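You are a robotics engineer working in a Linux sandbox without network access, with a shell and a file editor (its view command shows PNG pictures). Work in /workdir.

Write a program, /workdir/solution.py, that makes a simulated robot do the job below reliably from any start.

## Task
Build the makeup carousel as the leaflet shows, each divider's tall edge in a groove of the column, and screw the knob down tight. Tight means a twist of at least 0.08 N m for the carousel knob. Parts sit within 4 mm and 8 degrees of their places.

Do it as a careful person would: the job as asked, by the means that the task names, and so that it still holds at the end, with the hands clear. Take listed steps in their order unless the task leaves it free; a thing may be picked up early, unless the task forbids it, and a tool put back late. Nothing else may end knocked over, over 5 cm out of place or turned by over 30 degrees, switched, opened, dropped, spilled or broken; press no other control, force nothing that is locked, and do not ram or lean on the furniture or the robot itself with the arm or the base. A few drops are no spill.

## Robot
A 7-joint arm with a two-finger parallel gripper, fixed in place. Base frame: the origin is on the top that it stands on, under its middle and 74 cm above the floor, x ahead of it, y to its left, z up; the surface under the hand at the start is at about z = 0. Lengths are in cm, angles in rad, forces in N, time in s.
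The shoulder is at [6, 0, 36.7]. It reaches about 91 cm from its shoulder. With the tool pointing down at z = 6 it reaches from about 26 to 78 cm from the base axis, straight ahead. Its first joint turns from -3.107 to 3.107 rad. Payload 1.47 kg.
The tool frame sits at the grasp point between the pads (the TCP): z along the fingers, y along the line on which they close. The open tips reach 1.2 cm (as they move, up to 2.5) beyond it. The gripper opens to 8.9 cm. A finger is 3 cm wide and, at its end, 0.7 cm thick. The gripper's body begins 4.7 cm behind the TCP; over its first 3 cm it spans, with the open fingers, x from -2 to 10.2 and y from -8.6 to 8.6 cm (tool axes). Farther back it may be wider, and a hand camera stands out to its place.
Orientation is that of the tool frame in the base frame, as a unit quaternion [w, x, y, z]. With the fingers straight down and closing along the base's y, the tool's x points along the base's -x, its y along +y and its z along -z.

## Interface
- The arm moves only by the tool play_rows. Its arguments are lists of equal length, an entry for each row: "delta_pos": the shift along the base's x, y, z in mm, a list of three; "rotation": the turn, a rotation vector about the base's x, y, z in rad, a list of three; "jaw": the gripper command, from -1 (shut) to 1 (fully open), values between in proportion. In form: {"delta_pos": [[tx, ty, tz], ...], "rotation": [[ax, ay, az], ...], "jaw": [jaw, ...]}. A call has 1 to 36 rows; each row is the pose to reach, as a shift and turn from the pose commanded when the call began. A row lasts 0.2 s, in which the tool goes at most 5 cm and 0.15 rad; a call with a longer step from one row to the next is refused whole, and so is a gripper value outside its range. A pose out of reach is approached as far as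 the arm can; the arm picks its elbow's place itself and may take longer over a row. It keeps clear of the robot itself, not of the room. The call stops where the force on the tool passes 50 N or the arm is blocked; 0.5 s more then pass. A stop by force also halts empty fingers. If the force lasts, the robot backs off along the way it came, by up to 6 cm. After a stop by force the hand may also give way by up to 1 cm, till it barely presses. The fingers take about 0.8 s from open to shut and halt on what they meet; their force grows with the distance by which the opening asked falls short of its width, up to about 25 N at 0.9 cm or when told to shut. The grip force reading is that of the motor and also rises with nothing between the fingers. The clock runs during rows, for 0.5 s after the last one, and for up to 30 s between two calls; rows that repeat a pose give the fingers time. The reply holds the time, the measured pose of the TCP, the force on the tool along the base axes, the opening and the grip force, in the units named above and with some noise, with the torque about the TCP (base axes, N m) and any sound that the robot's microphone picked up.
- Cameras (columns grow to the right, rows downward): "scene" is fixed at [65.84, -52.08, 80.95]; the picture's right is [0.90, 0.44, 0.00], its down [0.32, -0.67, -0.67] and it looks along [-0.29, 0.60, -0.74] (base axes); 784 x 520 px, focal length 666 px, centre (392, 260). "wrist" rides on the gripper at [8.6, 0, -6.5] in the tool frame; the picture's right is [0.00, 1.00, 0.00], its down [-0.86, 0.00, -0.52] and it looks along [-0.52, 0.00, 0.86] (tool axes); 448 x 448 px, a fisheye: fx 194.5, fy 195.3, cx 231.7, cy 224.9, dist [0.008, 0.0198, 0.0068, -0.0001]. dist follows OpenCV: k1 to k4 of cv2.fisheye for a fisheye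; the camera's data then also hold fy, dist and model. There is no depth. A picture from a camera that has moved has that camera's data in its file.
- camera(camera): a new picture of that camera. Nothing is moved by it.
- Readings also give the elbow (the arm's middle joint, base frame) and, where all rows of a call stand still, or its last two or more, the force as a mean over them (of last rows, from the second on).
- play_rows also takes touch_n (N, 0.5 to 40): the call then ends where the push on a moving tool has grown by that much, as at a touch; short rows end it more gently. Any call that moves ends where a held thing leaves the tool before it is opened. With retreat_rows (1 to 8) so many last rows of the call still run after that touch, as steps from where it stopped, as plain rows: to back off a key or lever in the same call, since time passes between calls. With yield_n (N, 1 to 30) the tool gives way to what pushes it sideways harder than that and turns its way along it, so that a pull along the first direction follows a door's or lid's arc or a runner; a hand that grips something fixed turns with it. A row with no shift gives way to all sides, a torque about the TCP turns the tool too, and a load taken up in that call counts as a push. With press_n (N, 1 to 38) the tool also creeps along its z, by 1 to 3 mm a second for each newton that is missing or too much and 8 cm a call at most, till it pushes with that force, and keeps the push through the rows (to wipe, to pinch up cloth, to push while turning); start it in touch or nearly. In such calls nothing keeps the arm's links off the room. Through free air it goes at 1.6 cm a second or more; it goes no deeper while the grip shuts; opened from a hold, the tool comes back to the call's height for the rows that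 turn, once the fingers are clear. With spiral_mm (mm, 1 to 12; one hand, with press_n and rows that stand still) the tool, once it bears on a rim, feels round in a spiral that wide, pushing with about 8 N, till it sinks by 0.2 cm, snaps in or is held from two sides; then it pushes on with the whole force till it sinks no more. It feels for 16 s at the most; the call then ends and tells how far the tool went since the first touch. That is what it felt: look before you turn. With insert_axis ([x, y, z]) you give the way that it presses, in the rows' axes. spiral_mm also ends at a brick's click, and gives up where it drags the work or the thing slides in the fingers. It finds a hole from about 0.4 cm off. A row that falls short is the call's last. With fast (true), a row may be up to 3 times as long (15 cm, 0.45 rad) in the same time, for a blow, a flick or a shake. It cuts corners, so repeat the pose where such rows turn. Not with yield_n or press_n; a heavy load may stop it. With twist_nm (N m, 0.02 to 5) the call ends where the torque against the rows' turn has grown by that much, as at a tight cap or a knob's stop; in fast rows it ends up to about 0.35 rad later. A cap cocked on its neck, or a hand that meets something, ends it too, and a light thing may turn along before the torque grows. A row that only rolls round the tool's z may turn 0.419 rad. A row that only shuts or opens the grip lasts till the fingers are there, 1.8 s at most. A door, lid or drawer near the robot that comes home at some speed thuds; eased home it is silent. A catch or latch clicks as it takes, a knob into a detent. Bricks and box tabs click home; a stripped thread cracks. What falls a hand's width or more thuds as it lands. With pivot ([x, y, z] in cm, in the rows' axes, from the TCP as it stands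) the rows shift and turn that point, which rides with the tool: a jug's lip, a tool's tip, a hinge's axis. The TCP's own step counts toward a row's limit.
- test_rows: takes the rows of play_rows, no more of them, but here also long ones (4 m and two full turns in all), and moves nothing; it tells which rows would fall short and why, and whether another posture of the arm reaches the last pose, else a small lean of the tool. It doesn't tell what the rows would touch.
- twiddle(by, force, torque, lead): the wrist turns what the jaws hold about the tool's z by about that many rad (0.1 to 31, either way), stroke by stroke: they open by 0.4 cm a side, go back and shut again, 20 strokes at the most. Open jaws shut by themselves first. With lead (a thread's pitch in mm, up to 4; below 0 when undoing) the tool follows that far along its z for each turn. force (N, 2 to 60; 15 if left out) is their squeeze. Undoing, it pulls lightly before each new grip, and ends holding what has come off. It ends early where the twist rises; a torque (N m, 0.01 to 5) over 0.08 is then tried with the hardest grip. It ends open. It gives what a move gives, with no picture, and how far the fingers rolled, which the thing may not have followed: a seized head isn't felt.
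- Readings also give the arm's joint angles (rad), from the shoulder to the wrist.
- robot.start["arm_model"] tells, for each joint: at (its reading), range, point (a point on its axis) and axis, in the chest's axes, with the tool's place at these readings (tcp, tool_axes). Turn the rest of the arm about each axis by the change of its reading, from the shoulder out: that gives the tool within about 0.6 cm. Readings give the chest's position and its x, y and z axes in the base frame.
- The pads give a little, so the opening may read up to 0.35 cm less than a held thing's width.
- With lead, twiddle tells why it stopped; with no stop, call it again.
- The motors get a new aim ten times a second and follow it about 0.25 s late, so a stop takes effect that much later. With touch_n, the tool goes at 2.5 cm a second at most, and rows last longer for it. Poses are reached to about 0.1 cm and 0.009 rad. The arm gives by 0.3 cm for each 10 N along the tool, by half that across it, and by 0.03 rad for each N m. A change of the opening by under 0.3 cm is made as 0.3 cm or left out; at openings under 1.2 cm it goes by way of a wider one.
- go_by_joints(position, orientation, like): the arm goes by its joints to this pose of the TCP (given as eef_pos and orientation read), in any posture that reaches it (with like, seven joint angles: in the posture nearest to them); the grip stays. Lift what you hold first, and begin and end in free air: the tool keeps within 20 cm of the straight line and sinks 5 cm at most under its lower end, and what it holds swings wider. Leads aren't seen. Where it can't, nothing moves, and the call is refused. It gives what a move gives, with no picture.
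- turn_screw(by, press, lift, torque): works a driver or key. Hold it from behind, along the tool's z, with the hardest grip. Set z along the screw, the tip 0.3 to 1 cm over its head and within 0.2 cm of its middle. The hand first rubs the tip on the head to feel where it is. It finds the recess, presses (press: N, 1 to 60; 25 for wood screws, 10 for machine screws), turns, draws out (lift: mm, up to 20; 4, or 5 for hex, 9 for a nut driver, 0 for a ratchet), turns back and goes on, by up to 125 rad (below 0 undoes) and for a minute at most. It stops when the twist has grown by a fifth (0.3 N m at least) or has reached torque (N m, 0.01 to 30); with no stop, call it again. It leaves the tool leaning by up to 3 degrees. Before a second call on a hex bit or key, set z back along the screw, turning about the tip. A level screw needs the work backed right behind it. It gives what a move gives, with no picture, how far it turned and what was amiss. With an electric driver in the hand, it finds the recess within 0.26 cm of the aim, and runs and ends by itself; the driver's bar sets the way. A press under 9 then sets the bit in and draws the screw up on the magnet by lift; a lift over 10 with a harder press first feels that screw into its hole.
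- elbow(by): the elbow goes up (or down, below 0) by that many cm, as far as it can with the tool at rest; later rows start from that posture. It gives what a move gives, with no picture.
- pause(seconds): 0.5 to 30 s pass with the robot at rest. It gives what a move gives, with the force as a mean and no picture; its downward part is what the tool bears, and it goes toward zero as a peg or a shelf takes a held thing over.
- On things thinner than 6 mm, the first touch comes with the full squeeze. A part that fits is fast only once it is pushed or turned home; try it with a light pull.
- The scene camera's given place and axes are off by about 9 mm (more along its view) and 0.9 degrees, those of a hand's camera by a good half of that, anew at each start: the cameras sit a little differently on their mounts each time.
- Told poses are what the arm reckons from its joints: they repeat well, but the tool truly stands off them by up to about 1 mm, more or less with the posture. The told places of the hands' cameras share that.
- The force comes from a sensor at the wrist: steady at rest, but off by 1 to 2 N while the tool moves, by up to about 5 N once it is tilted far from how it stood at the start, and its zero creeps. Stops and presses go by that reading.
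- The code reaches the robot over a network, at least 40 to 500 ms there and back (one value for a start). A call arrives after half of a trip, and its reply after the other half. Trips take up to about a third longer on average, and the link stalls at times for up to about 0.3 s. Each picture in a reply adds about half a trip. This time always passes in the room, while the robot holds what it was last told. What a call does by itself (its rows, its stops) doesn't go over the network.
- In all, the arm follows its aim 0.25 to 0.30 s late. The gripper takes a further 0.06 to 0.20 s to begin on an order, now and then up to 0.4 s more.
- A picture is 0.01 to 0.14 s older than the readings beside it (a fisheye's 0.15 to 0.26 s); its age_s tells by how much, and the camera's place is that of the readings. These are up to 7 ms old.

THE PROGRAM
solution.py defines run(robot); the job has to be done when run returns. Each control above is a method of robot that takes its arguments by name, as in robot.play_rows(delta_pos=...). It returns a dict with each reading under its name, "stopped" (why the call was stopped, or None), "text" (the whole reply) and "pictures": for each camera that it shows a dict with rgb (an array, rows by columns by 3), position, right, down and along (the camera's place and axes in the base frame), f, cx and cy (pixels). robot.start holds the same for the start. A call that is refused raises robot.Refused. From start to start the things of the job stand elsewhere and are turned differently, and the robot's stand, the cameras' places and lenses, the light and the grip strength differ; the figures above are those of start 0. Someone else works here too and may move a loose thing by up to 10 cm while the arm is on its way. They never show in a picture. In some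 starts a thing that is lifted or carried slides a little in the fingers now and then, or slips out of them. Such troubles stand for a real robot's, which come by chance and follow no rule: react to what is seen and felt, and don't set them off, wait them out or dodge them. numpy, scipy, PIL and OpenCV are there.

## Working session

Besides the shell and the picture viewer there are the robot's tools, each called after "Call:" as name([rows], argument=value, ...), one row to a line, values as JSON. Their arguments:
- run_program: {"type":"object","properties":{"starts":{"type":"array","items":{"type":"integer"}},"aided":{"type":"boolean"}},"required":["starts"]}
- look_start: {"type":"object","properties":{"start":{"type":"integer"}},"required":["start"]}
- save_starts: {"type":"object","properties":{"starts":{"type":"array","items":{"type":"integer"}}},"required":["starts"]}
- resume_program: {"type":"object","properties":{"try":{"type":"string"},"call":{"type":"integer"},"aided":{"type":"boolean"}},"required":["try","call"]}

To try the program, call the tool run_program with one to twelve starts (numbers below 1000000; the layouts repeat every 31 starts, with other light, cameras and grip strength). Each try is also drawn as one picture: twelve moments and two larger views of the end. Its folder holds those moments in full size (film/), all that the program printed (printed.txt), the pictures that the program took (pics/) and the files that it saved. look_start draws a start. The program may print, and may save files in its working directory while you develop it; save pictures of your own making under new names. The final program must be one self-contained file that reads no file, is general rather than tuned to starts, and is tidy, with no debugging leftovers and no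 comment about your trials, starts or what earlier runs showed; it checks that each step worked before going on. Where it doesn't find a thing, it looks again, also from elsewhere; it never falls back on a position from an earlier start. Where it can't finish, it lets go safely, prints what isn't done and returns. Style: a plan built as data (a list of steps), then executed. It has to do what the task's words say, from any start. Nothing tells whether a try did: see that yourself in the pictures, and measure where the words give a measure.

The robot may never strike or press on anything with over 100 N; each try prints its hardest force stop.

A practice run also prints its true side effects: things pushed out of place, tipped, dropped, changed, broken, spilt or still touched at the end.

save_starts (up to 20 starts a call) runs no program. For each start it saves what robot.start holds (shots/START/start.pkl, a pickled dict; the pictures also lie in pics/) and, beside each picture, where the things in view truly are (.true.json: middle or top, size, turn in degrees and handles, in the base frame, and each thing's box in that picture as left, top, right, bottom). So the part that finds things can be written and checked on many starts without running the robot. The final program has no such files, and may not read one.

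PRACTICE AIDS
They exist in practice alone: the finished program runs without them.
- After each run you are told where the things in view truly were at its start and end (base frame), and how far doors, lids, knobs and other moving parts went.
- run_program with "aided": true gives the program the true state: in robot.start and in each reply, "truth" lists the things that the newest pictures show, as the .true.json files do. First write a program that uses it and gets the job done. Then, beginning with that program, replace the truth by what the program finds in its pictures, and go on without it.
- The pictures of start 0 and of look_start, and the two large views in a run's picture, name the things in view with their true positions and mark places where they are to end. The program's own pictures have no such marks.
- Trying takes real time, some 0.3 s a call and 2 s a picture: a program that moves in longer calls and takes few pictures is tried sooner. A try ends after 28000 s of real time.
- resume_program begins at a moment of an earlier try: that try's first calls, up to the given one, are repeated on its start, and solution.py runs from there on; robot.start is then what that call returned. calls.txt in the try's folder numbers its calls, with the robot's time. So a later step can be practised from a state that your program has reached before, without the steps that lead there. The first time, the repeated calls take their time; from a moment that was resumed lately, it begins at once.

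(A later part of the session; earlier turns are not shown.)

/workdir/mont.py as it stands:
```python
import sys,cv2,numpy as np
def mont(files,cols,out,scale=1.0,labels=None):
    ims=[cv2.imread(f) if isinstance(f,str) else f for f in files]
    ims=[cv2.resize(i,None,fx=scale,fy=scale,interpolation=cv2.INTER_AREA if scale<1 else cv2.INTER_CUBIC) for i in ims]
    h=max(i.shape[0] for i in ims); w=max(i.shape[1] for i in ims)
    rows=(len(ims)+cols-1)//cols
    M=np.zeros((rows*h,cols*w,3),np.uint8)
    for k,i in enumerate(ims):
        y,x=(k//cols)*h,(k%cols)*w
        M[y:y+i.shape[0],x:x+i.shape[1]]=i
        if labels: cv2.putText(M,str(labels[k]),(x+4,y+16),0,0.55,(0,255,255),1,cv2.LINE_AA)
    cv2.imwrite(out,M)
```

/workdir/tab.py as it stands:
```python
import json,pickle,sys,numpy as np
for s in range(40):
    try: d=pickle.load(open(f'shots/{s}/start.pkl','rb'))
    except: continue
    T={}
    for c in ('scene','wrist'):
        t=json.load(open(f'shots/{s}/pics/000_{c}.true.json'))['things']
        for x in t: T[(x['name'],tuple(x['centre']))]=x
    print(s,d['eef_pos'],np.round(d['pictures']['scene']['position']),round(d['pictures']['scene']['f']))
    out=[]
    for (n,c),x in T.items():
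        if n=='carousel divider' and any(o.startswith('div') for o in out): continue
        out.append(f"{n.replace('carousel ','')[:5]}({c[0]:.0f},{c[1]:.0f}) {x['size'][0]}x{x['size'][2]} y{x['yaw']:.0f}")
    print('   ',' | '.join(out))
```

View /workdir/tmp/m1.png

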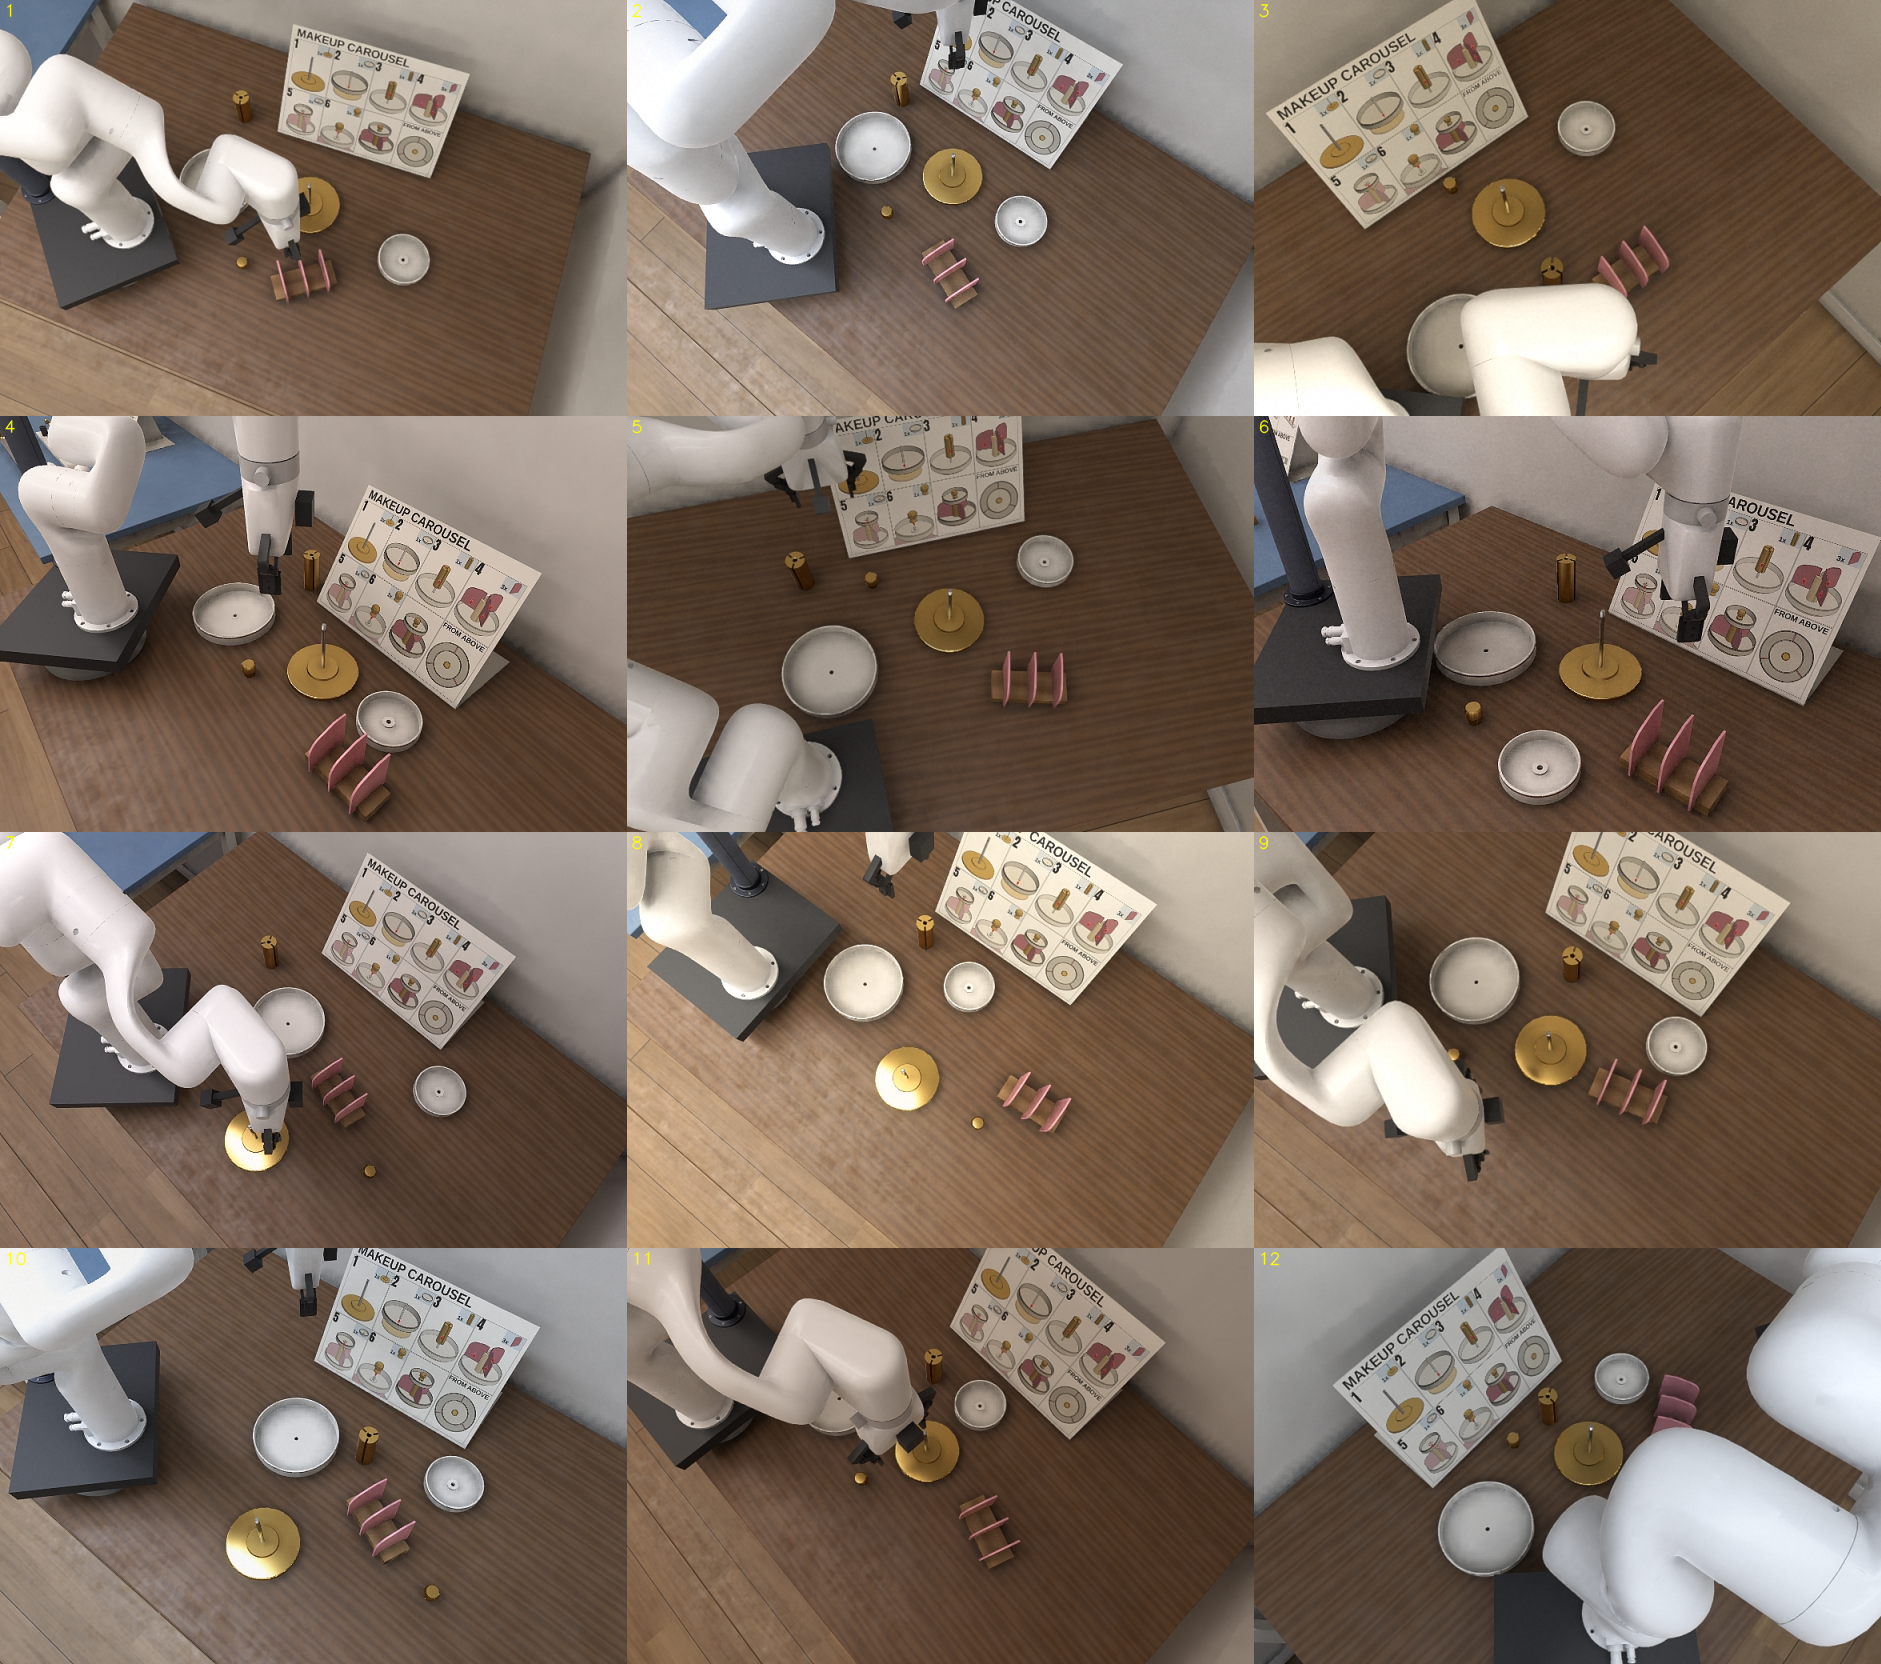

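View /workdir/tmp/leaf.png

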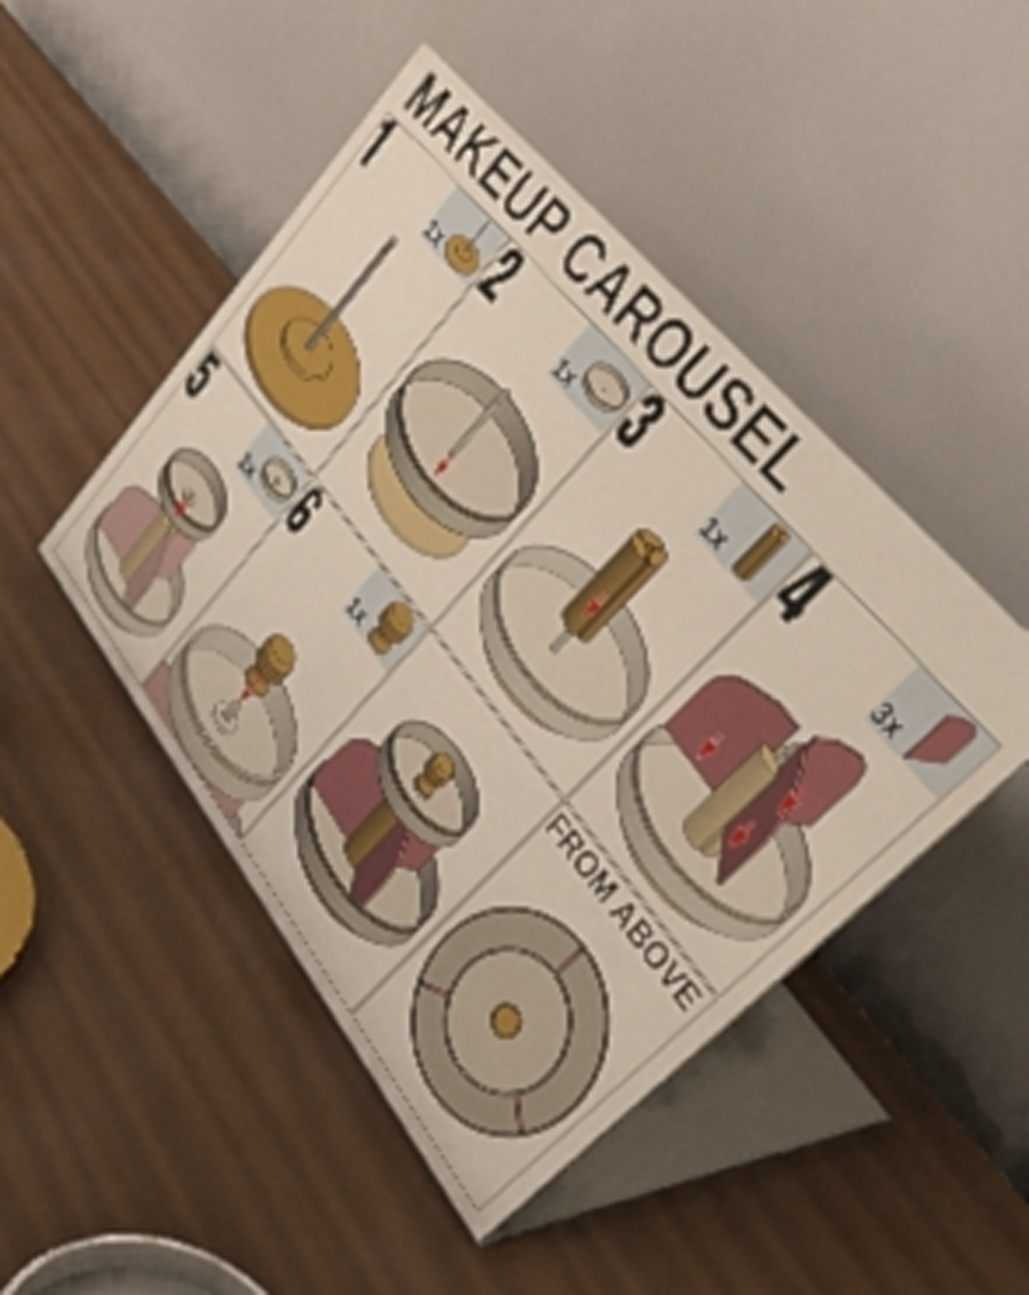

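View /workdir/tmp/m2.png

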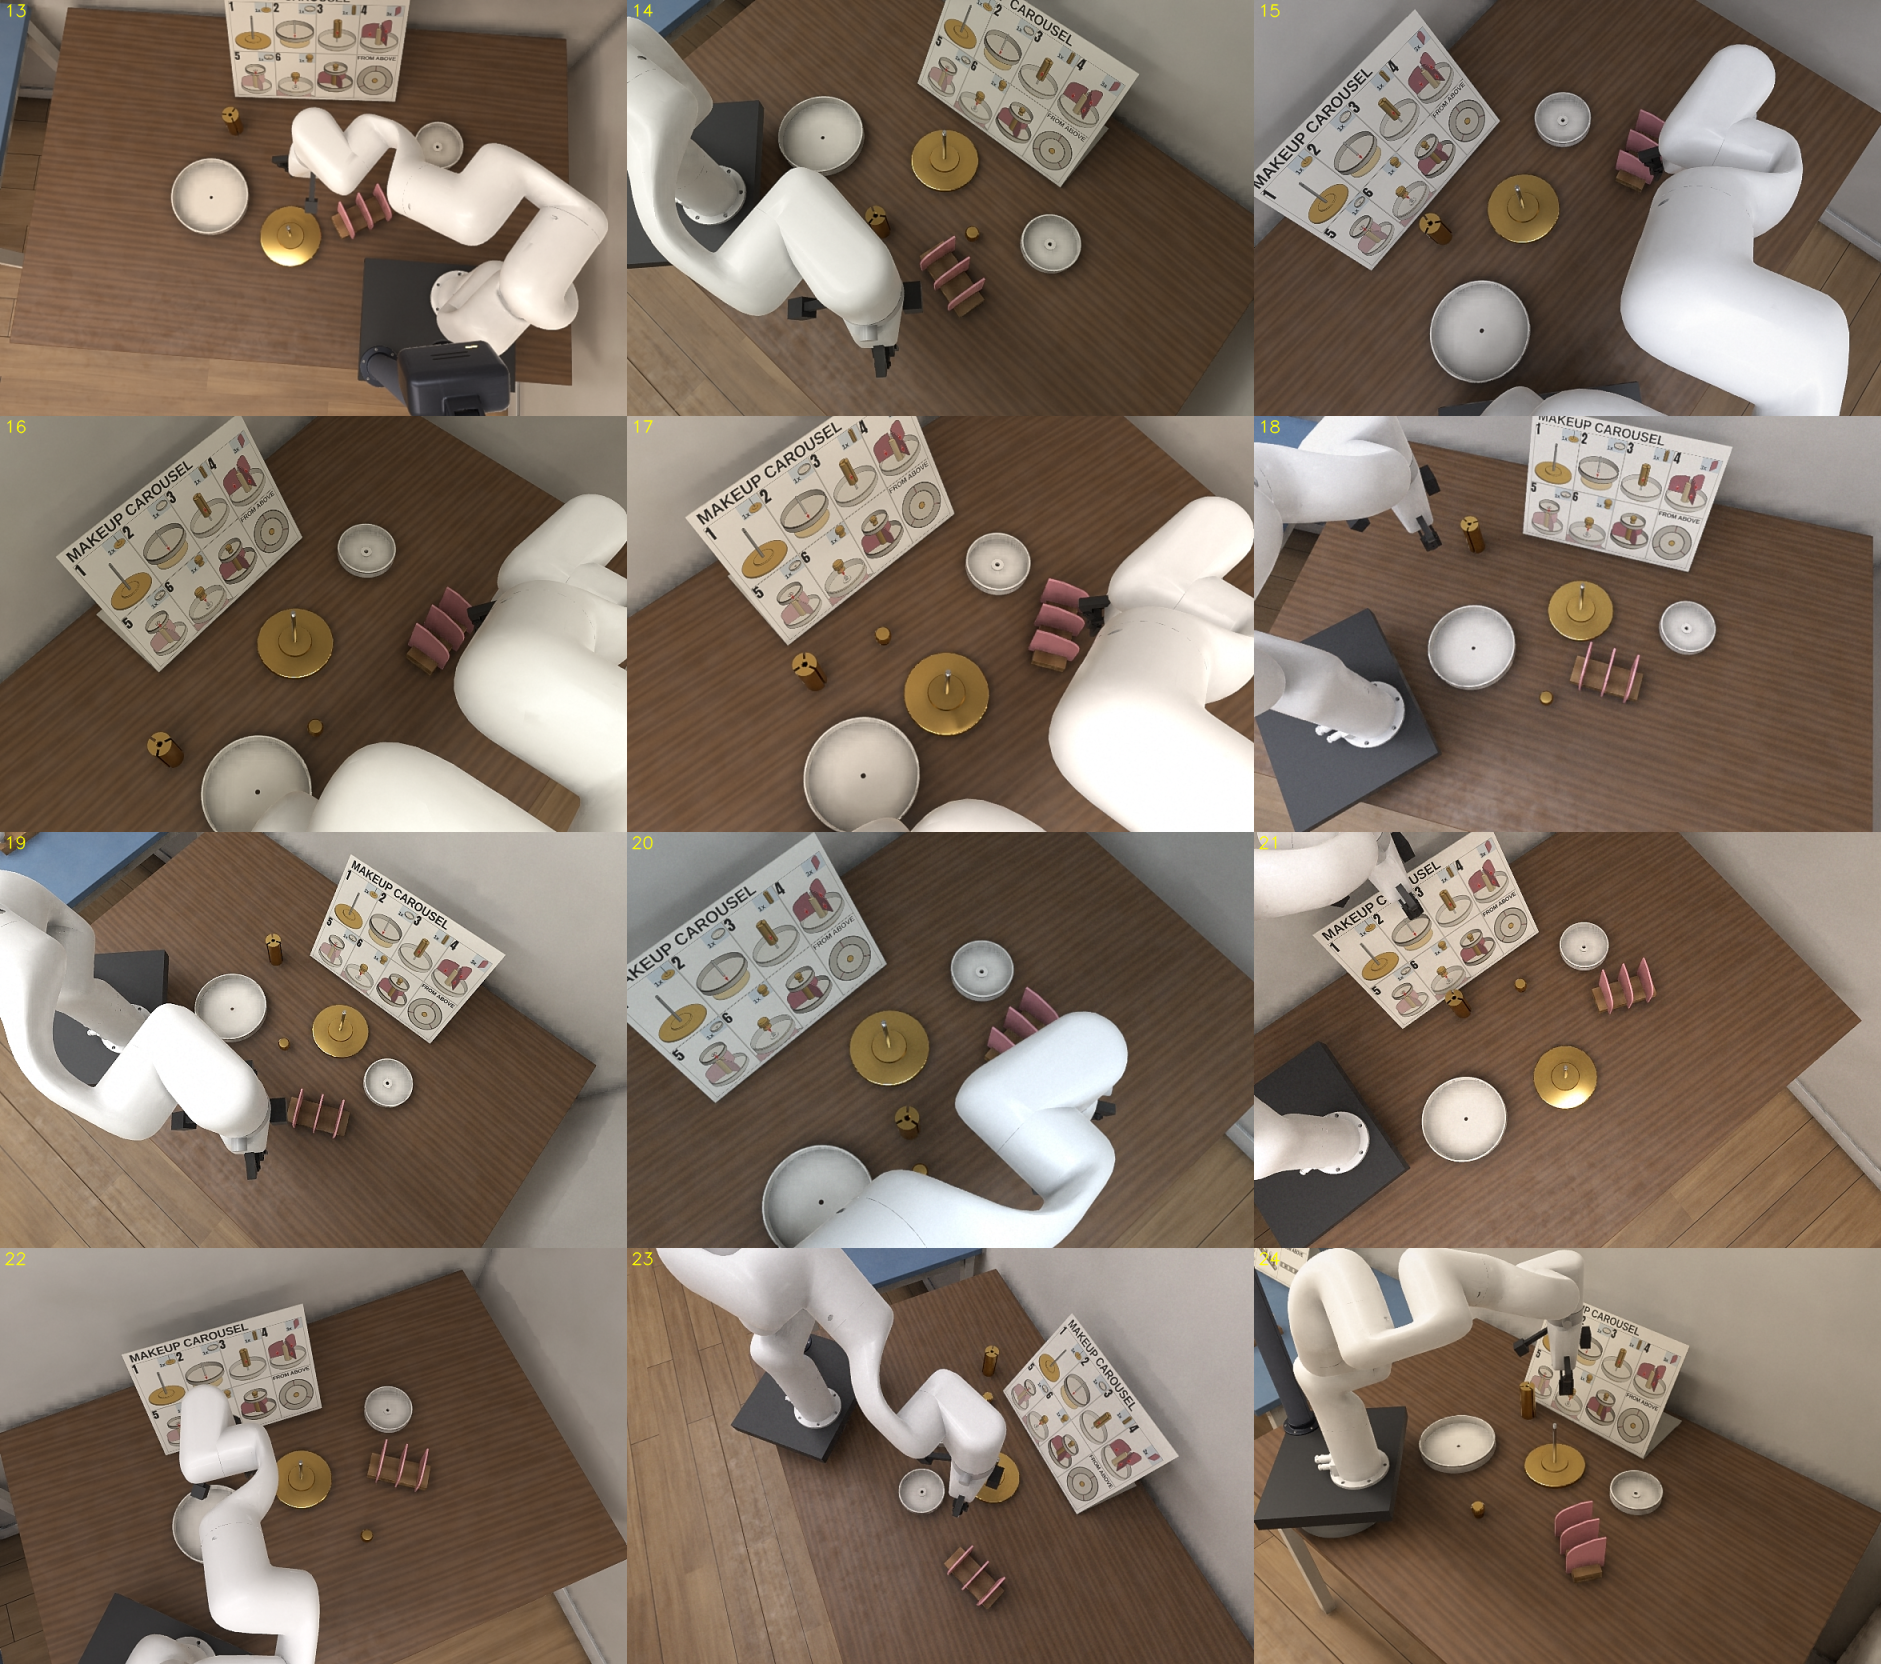

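```bash
cd /workdir; python3 -c "
from mont import *
mont([f'shots/{s}/pics/000_scene.png' for s in range(25,31)],3,'tmp/m3.png',0.8,list(range(25,31)))
mont([f'shots/{s}/pics/000_wrist.png' for s in range(1,13)],4,'tmp/m4.png',1,list(range(1,13)))
import pickle
for s in range(0,40,3):
    d=pickle.load(open(f'shots/{s}/start.pkl','rb'))
    w=d['pictures']['wrist']
    print(s,d['orientation'],d['joint angles'],d['chest position'],round(w['f'],1),round(w['fy'],1),w['cx'],w['cy'],w['dist'],np.round(w['position']-d['eef_pos'],2),d['width'])
"
```

```text
0 [0.0, 0.0, 1.0, 0.001] [-1.798, -0.941, 1.194, 2.211, 0.859, 1.457, 2.192] [-0.0, -0.01, 36.7] 194.5 195.3 231.7 224.9 [ 0.008   0.0198  0.0068 -0.0001] [-8.69 -0.09  6.43] 8.88
3 [0.0, -0.002, 1.0, 0.001] [-1.229, -0.41, 0.07, 2.436, 0.031, 1.117, 1.962] [-0.02, -0.01, 36.71] 194.5 195.3 231.7 224.9 [ 0.008   0.0198  0.0068 -0.0001] [-8.68 -0.14  6.44] 8.88
6 [0.0, 0.0, 1.0, 0.0] [0.058, 0.127, -0.384, 2.14, 0.063, 0.885, 2.779] [0.01, 0.03, 36.7] 194.5 195.3 231.7 224.9 [ 0.008   0.0198  0.0068 -0.0001] [-8.67 -0.07  6.41] 8.88
9 [0.0, 0.0, 1.0, 0.0] [-0.965, -0.187, 0.073, 2.506, 0.019, 0.822, 2.236] [-0.01, 0.01, 36.7] 194.5 195.3 231.7 224.9 [ 0.008   0.0198  0.0068 -0.0001] [-8.67 -0.07  6.42] 8.88
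12 [-0.001, 0.0, 1.0, 0.001] [-0.756, -0.07, 0.066, 2.072, 0.005, 1.14, 2.449] [-0.0, 0.01, 36.7] 194.5 195.3 231.7 224.9 [ 0.008   0.0198  0.0068 -0.0001] [-8.66 -0.07  6.44] 8.88
15 [0.0, 0.0, 1.0, 0.0] [-0.785, 0.072, 0.253, 2.154, -0.023, 0.92, 2.621] [0.01, 0.0, 36.68] 194.5 195.3 231.7 224.9 [ 0.008   0.0198  0.0068 -0.0001] [-8.67 -0.09  6.42] 8.88
18 [0.0, 0.001, 1.0, 0.0] [0.74, -0.316, -0.003, 2.592, 0.0, 0.866, -2.403] [-0.01, 0.0, 36.72] 194.5 195.3 231.7 224.9 [ 0.008   0.0198  0.0068 -0.0001] [-8.65 -0.07  6.42] 8.89
21 [0.0, 0.001, 1.0, 0.0] [0.281, 0.066, 0.291, 2.03, -0.023, 1.049, -2.559] [0.02, -0.0, 36.71] 194.5 195.3 231.7 224.9 [ 0.008   0.0198  0.0068 -0.0001] [-8.69 -0.07  6.42] 8.87
24 [0.0, 0.0, 1.0, -0.001] [-1.124, 0.667, 1.508, 2.086, -0.749, 1.138, -2.402] [-0.01, -0.01, 36.7] 194.5 195.3 231.7 224.9 [ 0.008   0.0198  0.0068 -0.0001] [-8.66 -0.06  6.42] 8.89
27 [0.0, 0.0, 1.0, 0.0] [-0.787, -0.344, 0.33, 2.321, 0.12, 1.15, 2.618] [-0.01, -0.0, 36.69] 194.5 195.3 231.7 224.9 [ 0.008   0.0198  0.0068 -0.0001] [-8.64 -0.07  6.42] 8.88
30 [0.0, 0.0, 1.0, 0.0] [0.81, -0.351, -0.11, 2.648, -0.051, 0.845, -2.402] [-0.0, -0.01, 36.69] 194.5 195.3 231.7 224.9 [ 0.008   0.0198  0.0068 -0.0001] [-8.69 -0.09  6.43] 8.88
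33 [0.0, 0.001, 1.0, 0.0] [0.696, 0.094, 0.119, 2.091, -0.014, 0.956, -2.318] [0.01, -0.01, 36.7] 194.5 195.3 231.7 224.9 [ 0.008   0.0198  0.0068 -0.0001] [-8.67 -0.06  6.43] 8.87
36 [0.0, -0.001, 1.0, 0.0] [-0.77, -0.042, 0.056, 2.358, 0.003, 0.826, 2.424] [-0.01, -0.02, 36.7] 194.5 195.3 231.7 224.9 [ 0.008   0.0198  0.0068 -0.0001] [-8.66 -0.09  6.42] 8.88
39 [0.001, 0.0, 1.0, 0.0] [0.824, -0.51, 0.108, 2.47, 0.056, 1.178, -2.244] [0.0, -0.01, 36.72] 194.5 195.3 231.7 224.9 [ 0.008   0.0198  0.0068 -0.0001] [-8.67 -0.06  6.41] 8.88
```

View /workdir/tmp/m3.png

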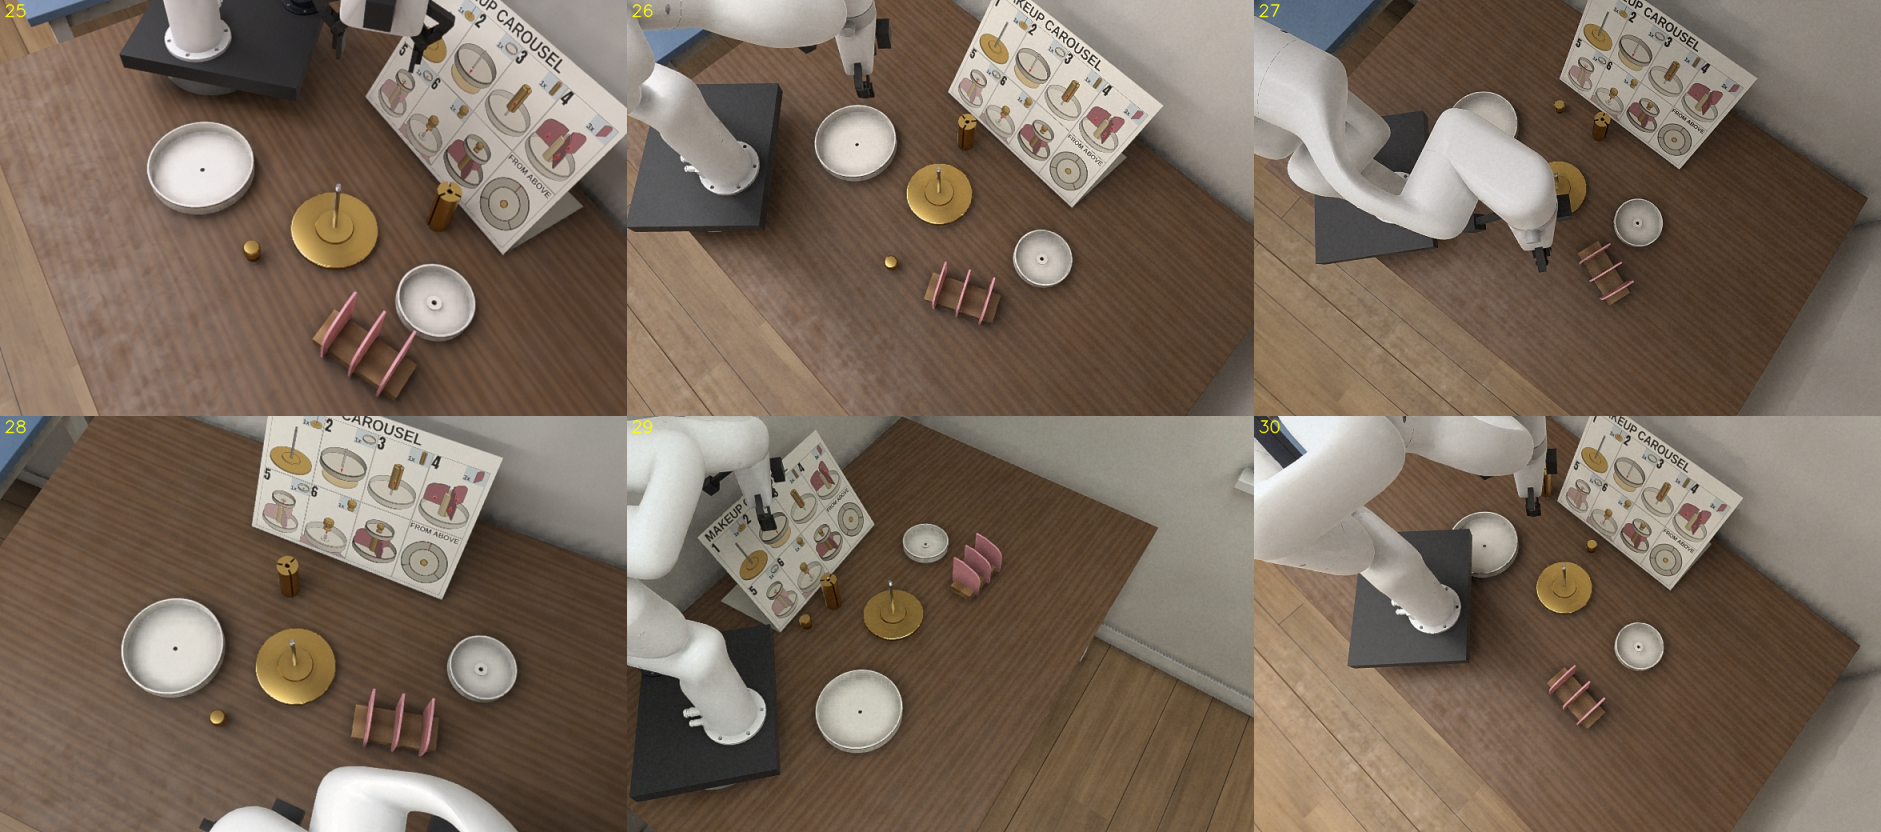

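View /workdir/tmp/m4.png

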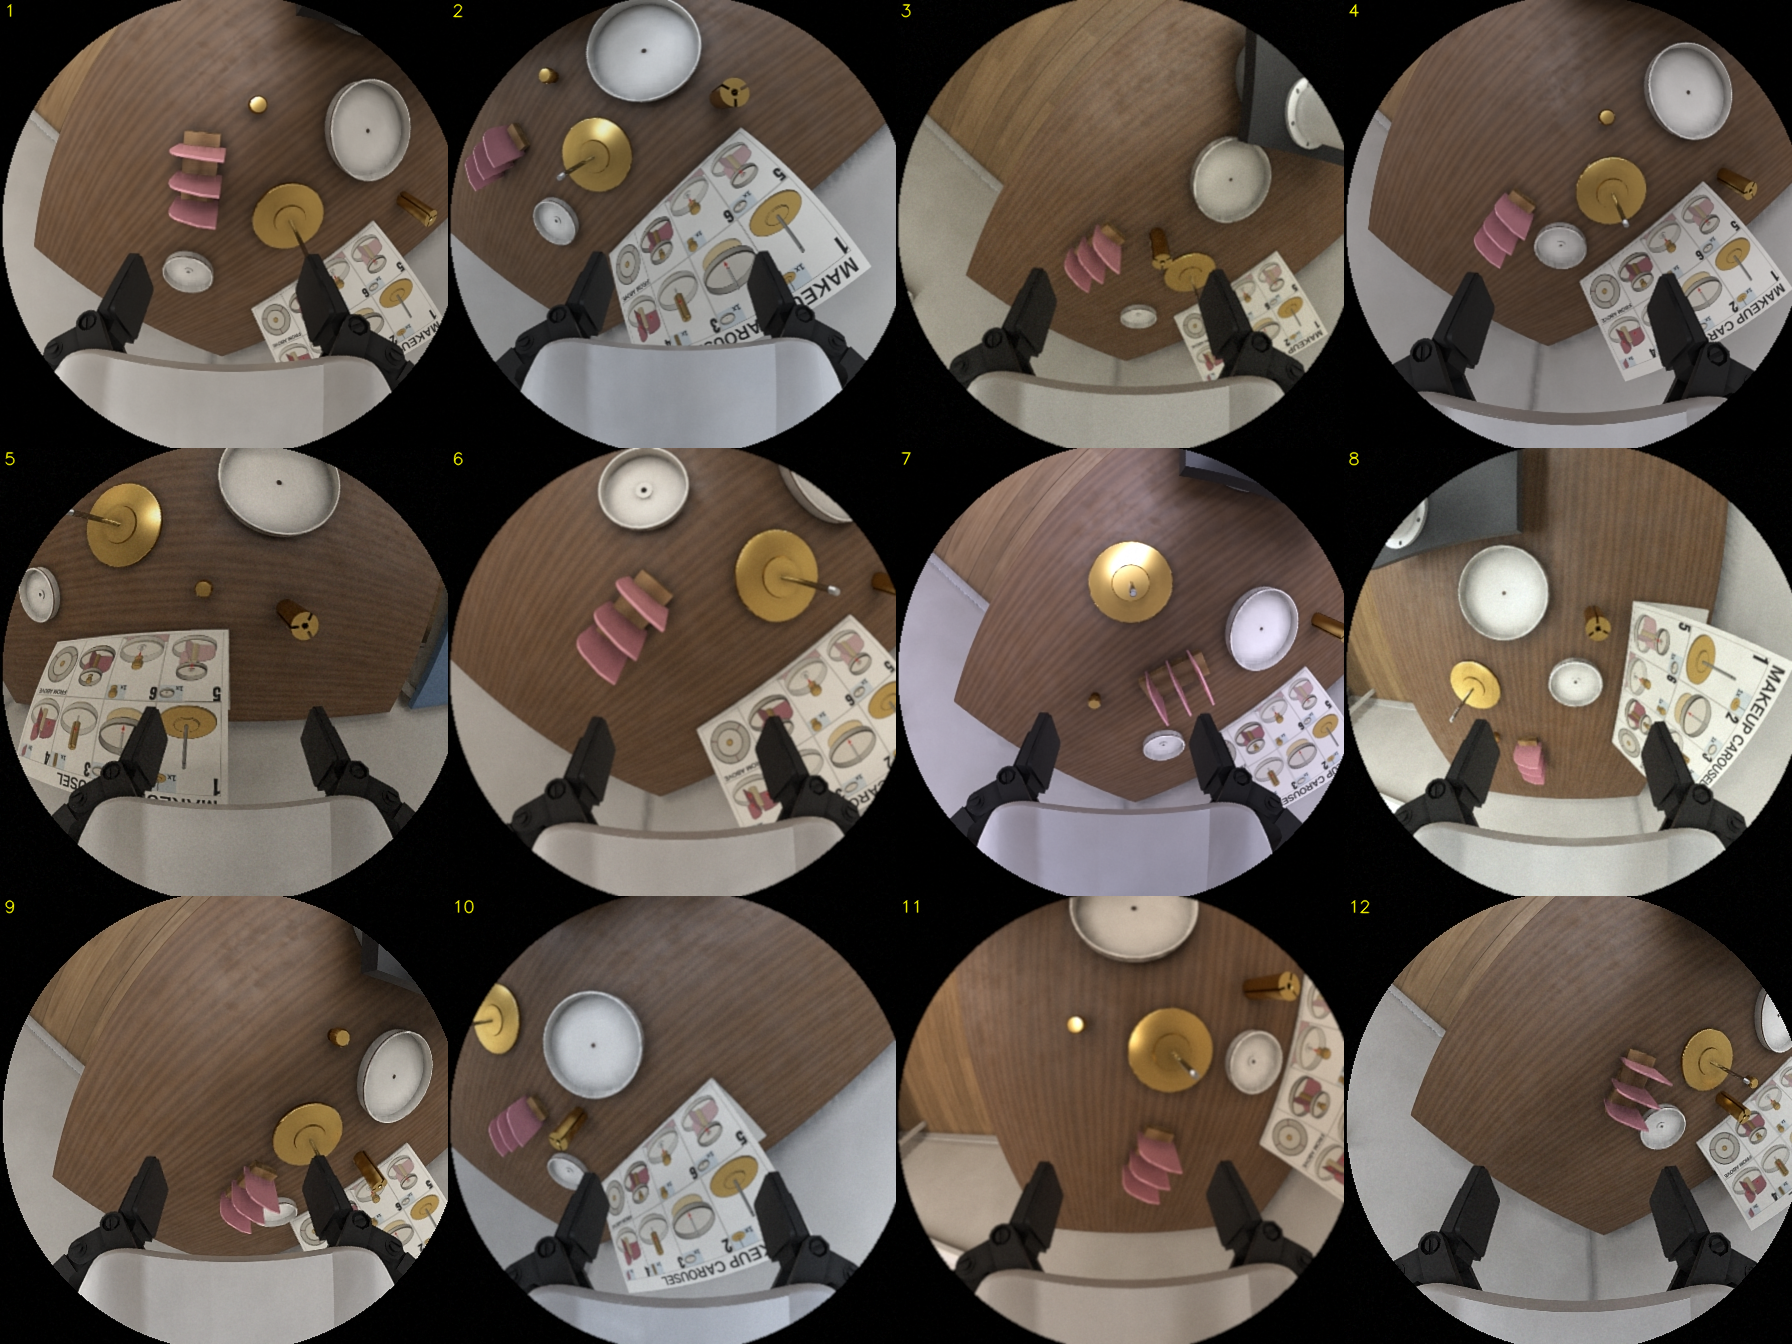

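```bash
cd /workdir
cat > solution.py <<'E'
import numpy as np, pickle, os, sys
from scipy.spatial.transform import Rotation as Rot
def q2R(q): return Rot.from_quat([q[1],q[2],q[3],q[0]]).as_matrix()
def R2q(R):
    q=Rot.from_matrix(R).as_quat(); return [float(q[3]),float(q[0]),float(q[1]),float(q[2])]
def down(psi,tilt=0):
    x=np.array([np.cos(psi),np.sin(psi),0]); z=np.array([0,0,-1.]); R=np.c_[x,np.cross(z,x),z]
    return R@Rot.from_rotvec([0,tilt,0]).as_matrix()
def run(robot):
    print(os.getcwd(), os.listdir('.'), os.path.exists('/workdir/mont.py'), [a for a in dir(robot) if a[0]!='_'])
    log=[]
    T={}
    print(robot.start['truth'])
    tr=robot.start['truth']
    for t in tr: T.setdefault(t['name'],t)
    def go(p,R):
        try:
            r=robot.go_by_joints(position=[float(v) for v in p],orientation=R2q(R))
        except robot.Refused as e:
            print('refused',e); return
        print(r['text'])
        return r
    def pic(tag):
        r=robot.camera(camera='wrist'); log.append((tag,r))
        return r
    def move(r,dp,jaw=1):
        n=int(np.ceil(np.linalg.norm(dp)/2.5))
        r=robot.play_rows(delta_pos=[[float(v)*10*(i+1)/n for v in dp] for i in range(n)],rotation=[[0,0,0]]*n,jaw=[jaw]*n)
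        print(r['text'],list(r.get('pictures',{})))
        return r
    cam=np.array([8.6,0,-6.5])
    for name,psi,z in (('carousel foot',0.2,19),('grooved column',0.6,14),('large carousel dish',0.9,8),('carousel knob',0.2,8),('small carousel dish',-0.2,8),('slotted block',np.radians(-36),14)):
        c=np.array(T[name]['centre']); R=down(psi)
        p=np.array([c[0],c[1],30.])-R[:,0]*5
        r=go(p,R); pic(name+' hi')
        r=move(r,[0,0,z-30]); r=pic(name+' lo')
        if name=='carousel foot': print(r['text']); log.append(('scene',robot.camera(camera='scene')))
        r=move(r,[0,0,30-z])
    pickle.dump(log,open('log.pkl','wb'))
E
```

```text
(no output)
```

Call:
run_program(starts=[0], aided=true)

```text
start 0: the program ran to its end; ended at 54 s after 31 calls; force stops 0; side effects: none; picture: runs/003_start0/film.png
truly, at the start (base frame, cm): carousel foot middle [45.3, 10.9, 7.1], turned -115.0 degrees; large carousel dish middle [17.2, 23.2, 1.4], turned 115.0 degrees; grooved column middle [39.9, 26.1, 5.0], turned 6.0 degrees; carousel divider middle [43.2, -11.0, 5.4], turned -126.0 degrees; carousel divider middle [47.3, -13.9, 5.4], turned -126.0 degrees; carousel divider middle [51.4, -16.8, 5.4], turned -126.0 degrees; small carousel dish middle [64.1, -7.4, 1.2], turned 73.0 degrees; carousel knob middle [26.9, 4.0, 1.7], turned -142.0 degrees; slotted block middle [47.3, -13.9, 1.1], turned -36.0 degrees
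truly, at the end (base frame, cm): carousel foot middle [45.3, 10.9, 7.1], turned -115.0 degrees; large carousel dish middle [17.2, 23.2, 1.4], turned 115.0 degrees; grooved column middle [39.9, 26.1, 5.0], turned 6.0 degrees; carousel divider middle [43.2, -11.0, 5.4], turned -126.0 degrees; carousel divider middle [47.3, -13.9, 5.4], turned -126.0 degrees; carousel divider middle [51.4, -16.8, 5.4], turned -126.0 degrees; small carousel dish middle [64.1, -7.4, 1.2], turned 73.0 degrees; carousel knob middle [26.9, 4.0, 1.7], turned -142.0 degrees; slotted block middle [47.3, -13.9, 1.1], turned -36.0 degrees
s: [[1.0, 0.0, 0.0], [0.0, 1.0, 0.0], [0.0, 0.0, 1.0]] []
time_s: 39.0
eef_pos: [59.19, -6.37, 30.06]
orientation: [0.001, 0.995, -0.099, 0.0]
wrist_force: [-0.2, 0.1, 0.1]
moment: [-0.01, -0.04, 0.0]
width: 8.88
grasp_force: 0.0
joint angles: [-0.061, 0.241, -0.065, 1.817, 0.016, 1.084, 0.07]
elbow: [18.01, -1.09, 63.91]
chest position: [-0.0, -0.01, 36.7]
chest axes: [[1.0, 0.0, 0.0], [0.0, 1.0, 0.0], [0.0, 0.0, 1.0]]
time_s: 42.4
eef_pos: [59.21, -6.39, 8.08]
orientation: [0.001, 0.995, -0.1, 0.0]
wrist_force: [-0.5, -0.1, 0.5]
moment: [0.01, -0.08, 0.01]
width: 8.88
grasp_force: 0.1
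joint angles: [-0.073, 0.614, -0.045, 1.965, 0.047, 0.562, 0.051]
elbow: [27.1, -1.79, 57.6]
joints allow a turn about the tool's z of: [3.665, -3.84]
chest position: [-0.0, -0.01, 36.7]
chest axes: [[1.0, 0.0, 0.0], [0.0, 1.0, 0.0], [0.0, 0.0, 1.0]] []
time_s: 46.5
eef_pos: [59.18, -6.39, 29.91]
orientation: [0.001, 0.995, -0.099, 0.0]
wrist_force: [0.0, -0.3, 0.4]
moment: [0.05, -0.01, 0.0]
width: 8.88
grasp_force: 0.1
joint angles: [-0.059, 0.241, -0.065, 1.82, 0.016, 1.08, 0.07]
elbow: [18.1, -1.1, 63.88]
joints allow a turn about the tool's z of: [3.142, -3.142]
chest position: [-0.0, -0.01, 36.7]
chest axes: [[1.0, 0.0, 0.0], [0.0, 1.0, 0.0], [0.0, 0.0, 1.0]] []
time_s: 48.2
eef_pos: [43.15, -10.95, 29.97]
orientation: [-0.001, 0.951, -0.311, 0.002]
wrist_force: [-0.3, 0.1, 0.6]
moment: [-0.01, -0.03, 0.0]
width: 8.88
grasp_force: 0.0
joint angles: [-0.281, -0.246, -0.005, 2.381, 0.0, 1.002, 0.344]
elbow: [4.0, 0.5, 66.41]
chest position: [-0.0, -0.01, 36.7]
chest axes: [[1.0, 0.0, 0.0], [0.0, 1.0, 0.0], [0.0, 0.0, 1.0]]
time_s: 51.3
eef_pos: [43.26, -10.98, 13.94]
orientation: [-0.001, 0.951, -0.31, 0.0]
wrist_force: [-0.2, -0.2, 0.5]
moment: [0.03, -0.03, 0.0]
width: 8.88
grasp_force: 0.1
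joint angles: [-0.274, 0.108, -0.012, 2.546, 0.005, 0.485, 0.339]
elbow: [14.1, -2.32, 65.3]
joints allow a turn about the tool's z of: [2.793, -3.491]
chest position: [-0.0, -0.01, 36.7]
chest axes: [[1.0, 0.0, 0.0], [0.0, 1.0, 0.0], [0.0, 0.0, 1.0]] []
time_s: 54.2
eef_pos: [43.24, -10.99, 29.97]
orientation: [-0.001, 0.951, -0.309, 0.001]
wrist_force: [-0.1, 0.0, 0.2]
moment: [-0.01, -0.02, -0.01]
width: 8.88
grasp_force: 0.1
joint angles: [-0.269, -0.243, -0.017, 2.377, -0.003, 1.004, 0.344]
elbow: [4.09, 0.37, 66.41]
joints allow a turn about the tool's z of: [2.793, -3.491]
chest position: [-0.0, -0.01, 36.7]
chest axes: [[1.0, 0.0, 0.0], [0.0, 1.0, 0.0], [0.0, 0.0, 1.0]] []
```

```bash
cd /workdir; ls runs runs/003_start0 runs/003_start0/*/; head -c 2500 runs/003_start0/printed.txt; echo; head -8 runs/003_start0/calls.txt; python3 -c "
from mont import *
import glob
f=sorted(glob.glob('runs/003_start0/pics/*wrist.png'))
print(len(f))
mont(f[-12:][1::2],3,'tmp/m1.png',1.4)
"
```

```text
runs:
003_start0

runs/003_start0:
calls.txt
film
film.png
log.pkl
pics
printed.txt
solution.py

runs/003_start0/film/:
00_0s.png
01_6s.png
02_7s.png
03_15s.png
04_21s.png
05_27s.png
06_27s.png
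07_32s.png
08_39s.png
09_47s.png
10_52s.png
11_54s.png

runs/003_start0/pics/:
000_scene.json
000_scene.png
000_wrist.json
000_wrist.png
002_wrist.json
002_wrist.png
005_wrist.json
005_wrist.png
006_scene.json
006_scene.png
009_wrist.json
009_wrist.png
012_wrist.json
012_wrist.png
015_wrist.json
015_wrist.png
018_wrist.json
018_wrist.png
022_wrist.json
022_wrist.png
025_wrist.json
025_wrist.png
029_wrist.json
029_wrist.png
031_wrist.json
031_wrist.png
035_wrist.json
035_wrist.png
037_wrist.json
037_wrist.png
/workdir/runs/003_start0 ['.link', 'solution.py', 'printed.txt', 'pics'] True ['Refused', 'start']
[{'name': 'carousel foot', 'centre': [45.3, 10.9, 7.1], 'size': [15.2, 15.2, 14.3], 'yaw': -115.0, 'tilt': 0, 'foot_top_z': [0.0, 14.3]}, {'name': 'large carousel dish', 'centre': [17.2, 23.2, 1.4], 'size': [19.3, 19.3, 2.8], 'yaw': 115.0, 'tilt': 0, 'foot_top_z': [0.0, 2.8]}, {'name': 'grooved column', 'centre': [39.9, 26.1, 5.0], 'size': [3.9, 4.0, 10.0], 'yaw': 6.0, 'tilt': 0, 'foot_top_z': [0.0, 10.0]}, {'name': 'carousel divider', 'centre': [43.2, -11.0, 5.4], 'size': [8.2, 0.4, 9.6], 'yaw': -126.0, 'tilt': 0, 'foot_top_z': [0.6, 10.2]}, {'name': 'carousel divider', 'centre': [47.3, -13.9, 5.4], 'size': [8.2, 0.4, 9.6], 'yaw': -126.0, 'tilt': 0, 'foot_top_z': [0.6, 10.2]}, {'name': 'carousel divider', 'centre': [51.4, -16.8, 5.4], 'size': [8.2, 0.4, 9.6], 'yaw': -126.0, 'tilt': 0, 'foot_top_z': [0.6, 10.2]}, {'name': 'small carousel dish', 'centre': [64.1, -7.4, 1.2], 'size': [12.5, 12.5, 2.4], 'yaw': 73.0, 'tilt': 0, 'foot_top_z': [0.0, 2.4]}, {'name': 'carousel knob', 'centre': [26.9, 4.0, 1.7], 'size': [3.0, 3.0, 3.3], 'yaw': -142.0, 'tilt': 0, 'foot_top_z': [0.0, 3.3]}, {'name': 'slotted block', 'centre': [47.3, -13.9, 1.1], 'size': [15.0, 6.0, 2.2], 'yaw': -36.0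, 'tilt': 0, 'foot_top_z': [0.0, 2.2]}]
time_s: 3.3
eef_pos: [40.37, 9.87, 30.01]
orientation: [0.0, 0.995, 0.1, -0.001]
wrist_force: [-0.4, 0.2, 0.8]
moment: [-0.02, -0.06, 0.0]
width: 8.88
grasp_force: 0.1
joint angles: [0.325, -0.347, -0.042, 2.47, -0.016, 1.021, 0.093]
elbow: [1.3, -1.82, 66.0]
chest position: [-0.0, -0.01, 36.7]
chest axes: [[1.0, 0.0, 0.0], [0.0, 1.0, 0.0], [0.0, 0.0, 1.0]]
time_s: 6.0
eef_pos: [40.4, 9.85, 18.97]
orientation: [0.0, 0.995, 0.098, -0.001]
wrist_force: [-0.2, -0.1, 0.5]
moment: [0.03, -0.04, 0.0]
width: 8.88
grasp_force: 0.1
joint angles: [0.318, -0.127, -0.04, 2.627, -0.007, 0.644, 0.087]
elbow: [7.49, 0.3, 66.39]
joints allow a turn about the tool's z of: [2.967, -3.142]
chest position: [-0.0, -0.01, 36.7]
chest axes: [[1.0, 0.0, 0.0], [0.0, 1.0, 0.0], [0.0, 0.0, 1.0]] []
taken
time_s: 9.2
eef_pos: [40.33, 9.86, 29.99]
orientation: [-0.001, 0.995, 0.098, 0.0]
wrist_force: [0.0, -0.1, 0.6]
moment: [0.02, 0.0, -0.01]
width: 8.88
grasp_force: 0.1
joint angles: [0.311, -0.351, -0.03, 2.473, -0.01, 1.019, 0.091]
elbow: [1.21, -1.7, 66.02]
joints allow a turn about the tool's z of: [3.142, -4.014]
chest position: [-0.0, -0.01, 36.7]
chest axes: [[1.0, 0.0, 0.
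1 3.3 s go_by_joints
2 3.8 s camera
3 6.0 s play_rows
4 6.4 s camera
5 7.0 s camera
6 9.2 s play_rows
7 11.4 s go_by_joints
8 11.8 s camera
13
```

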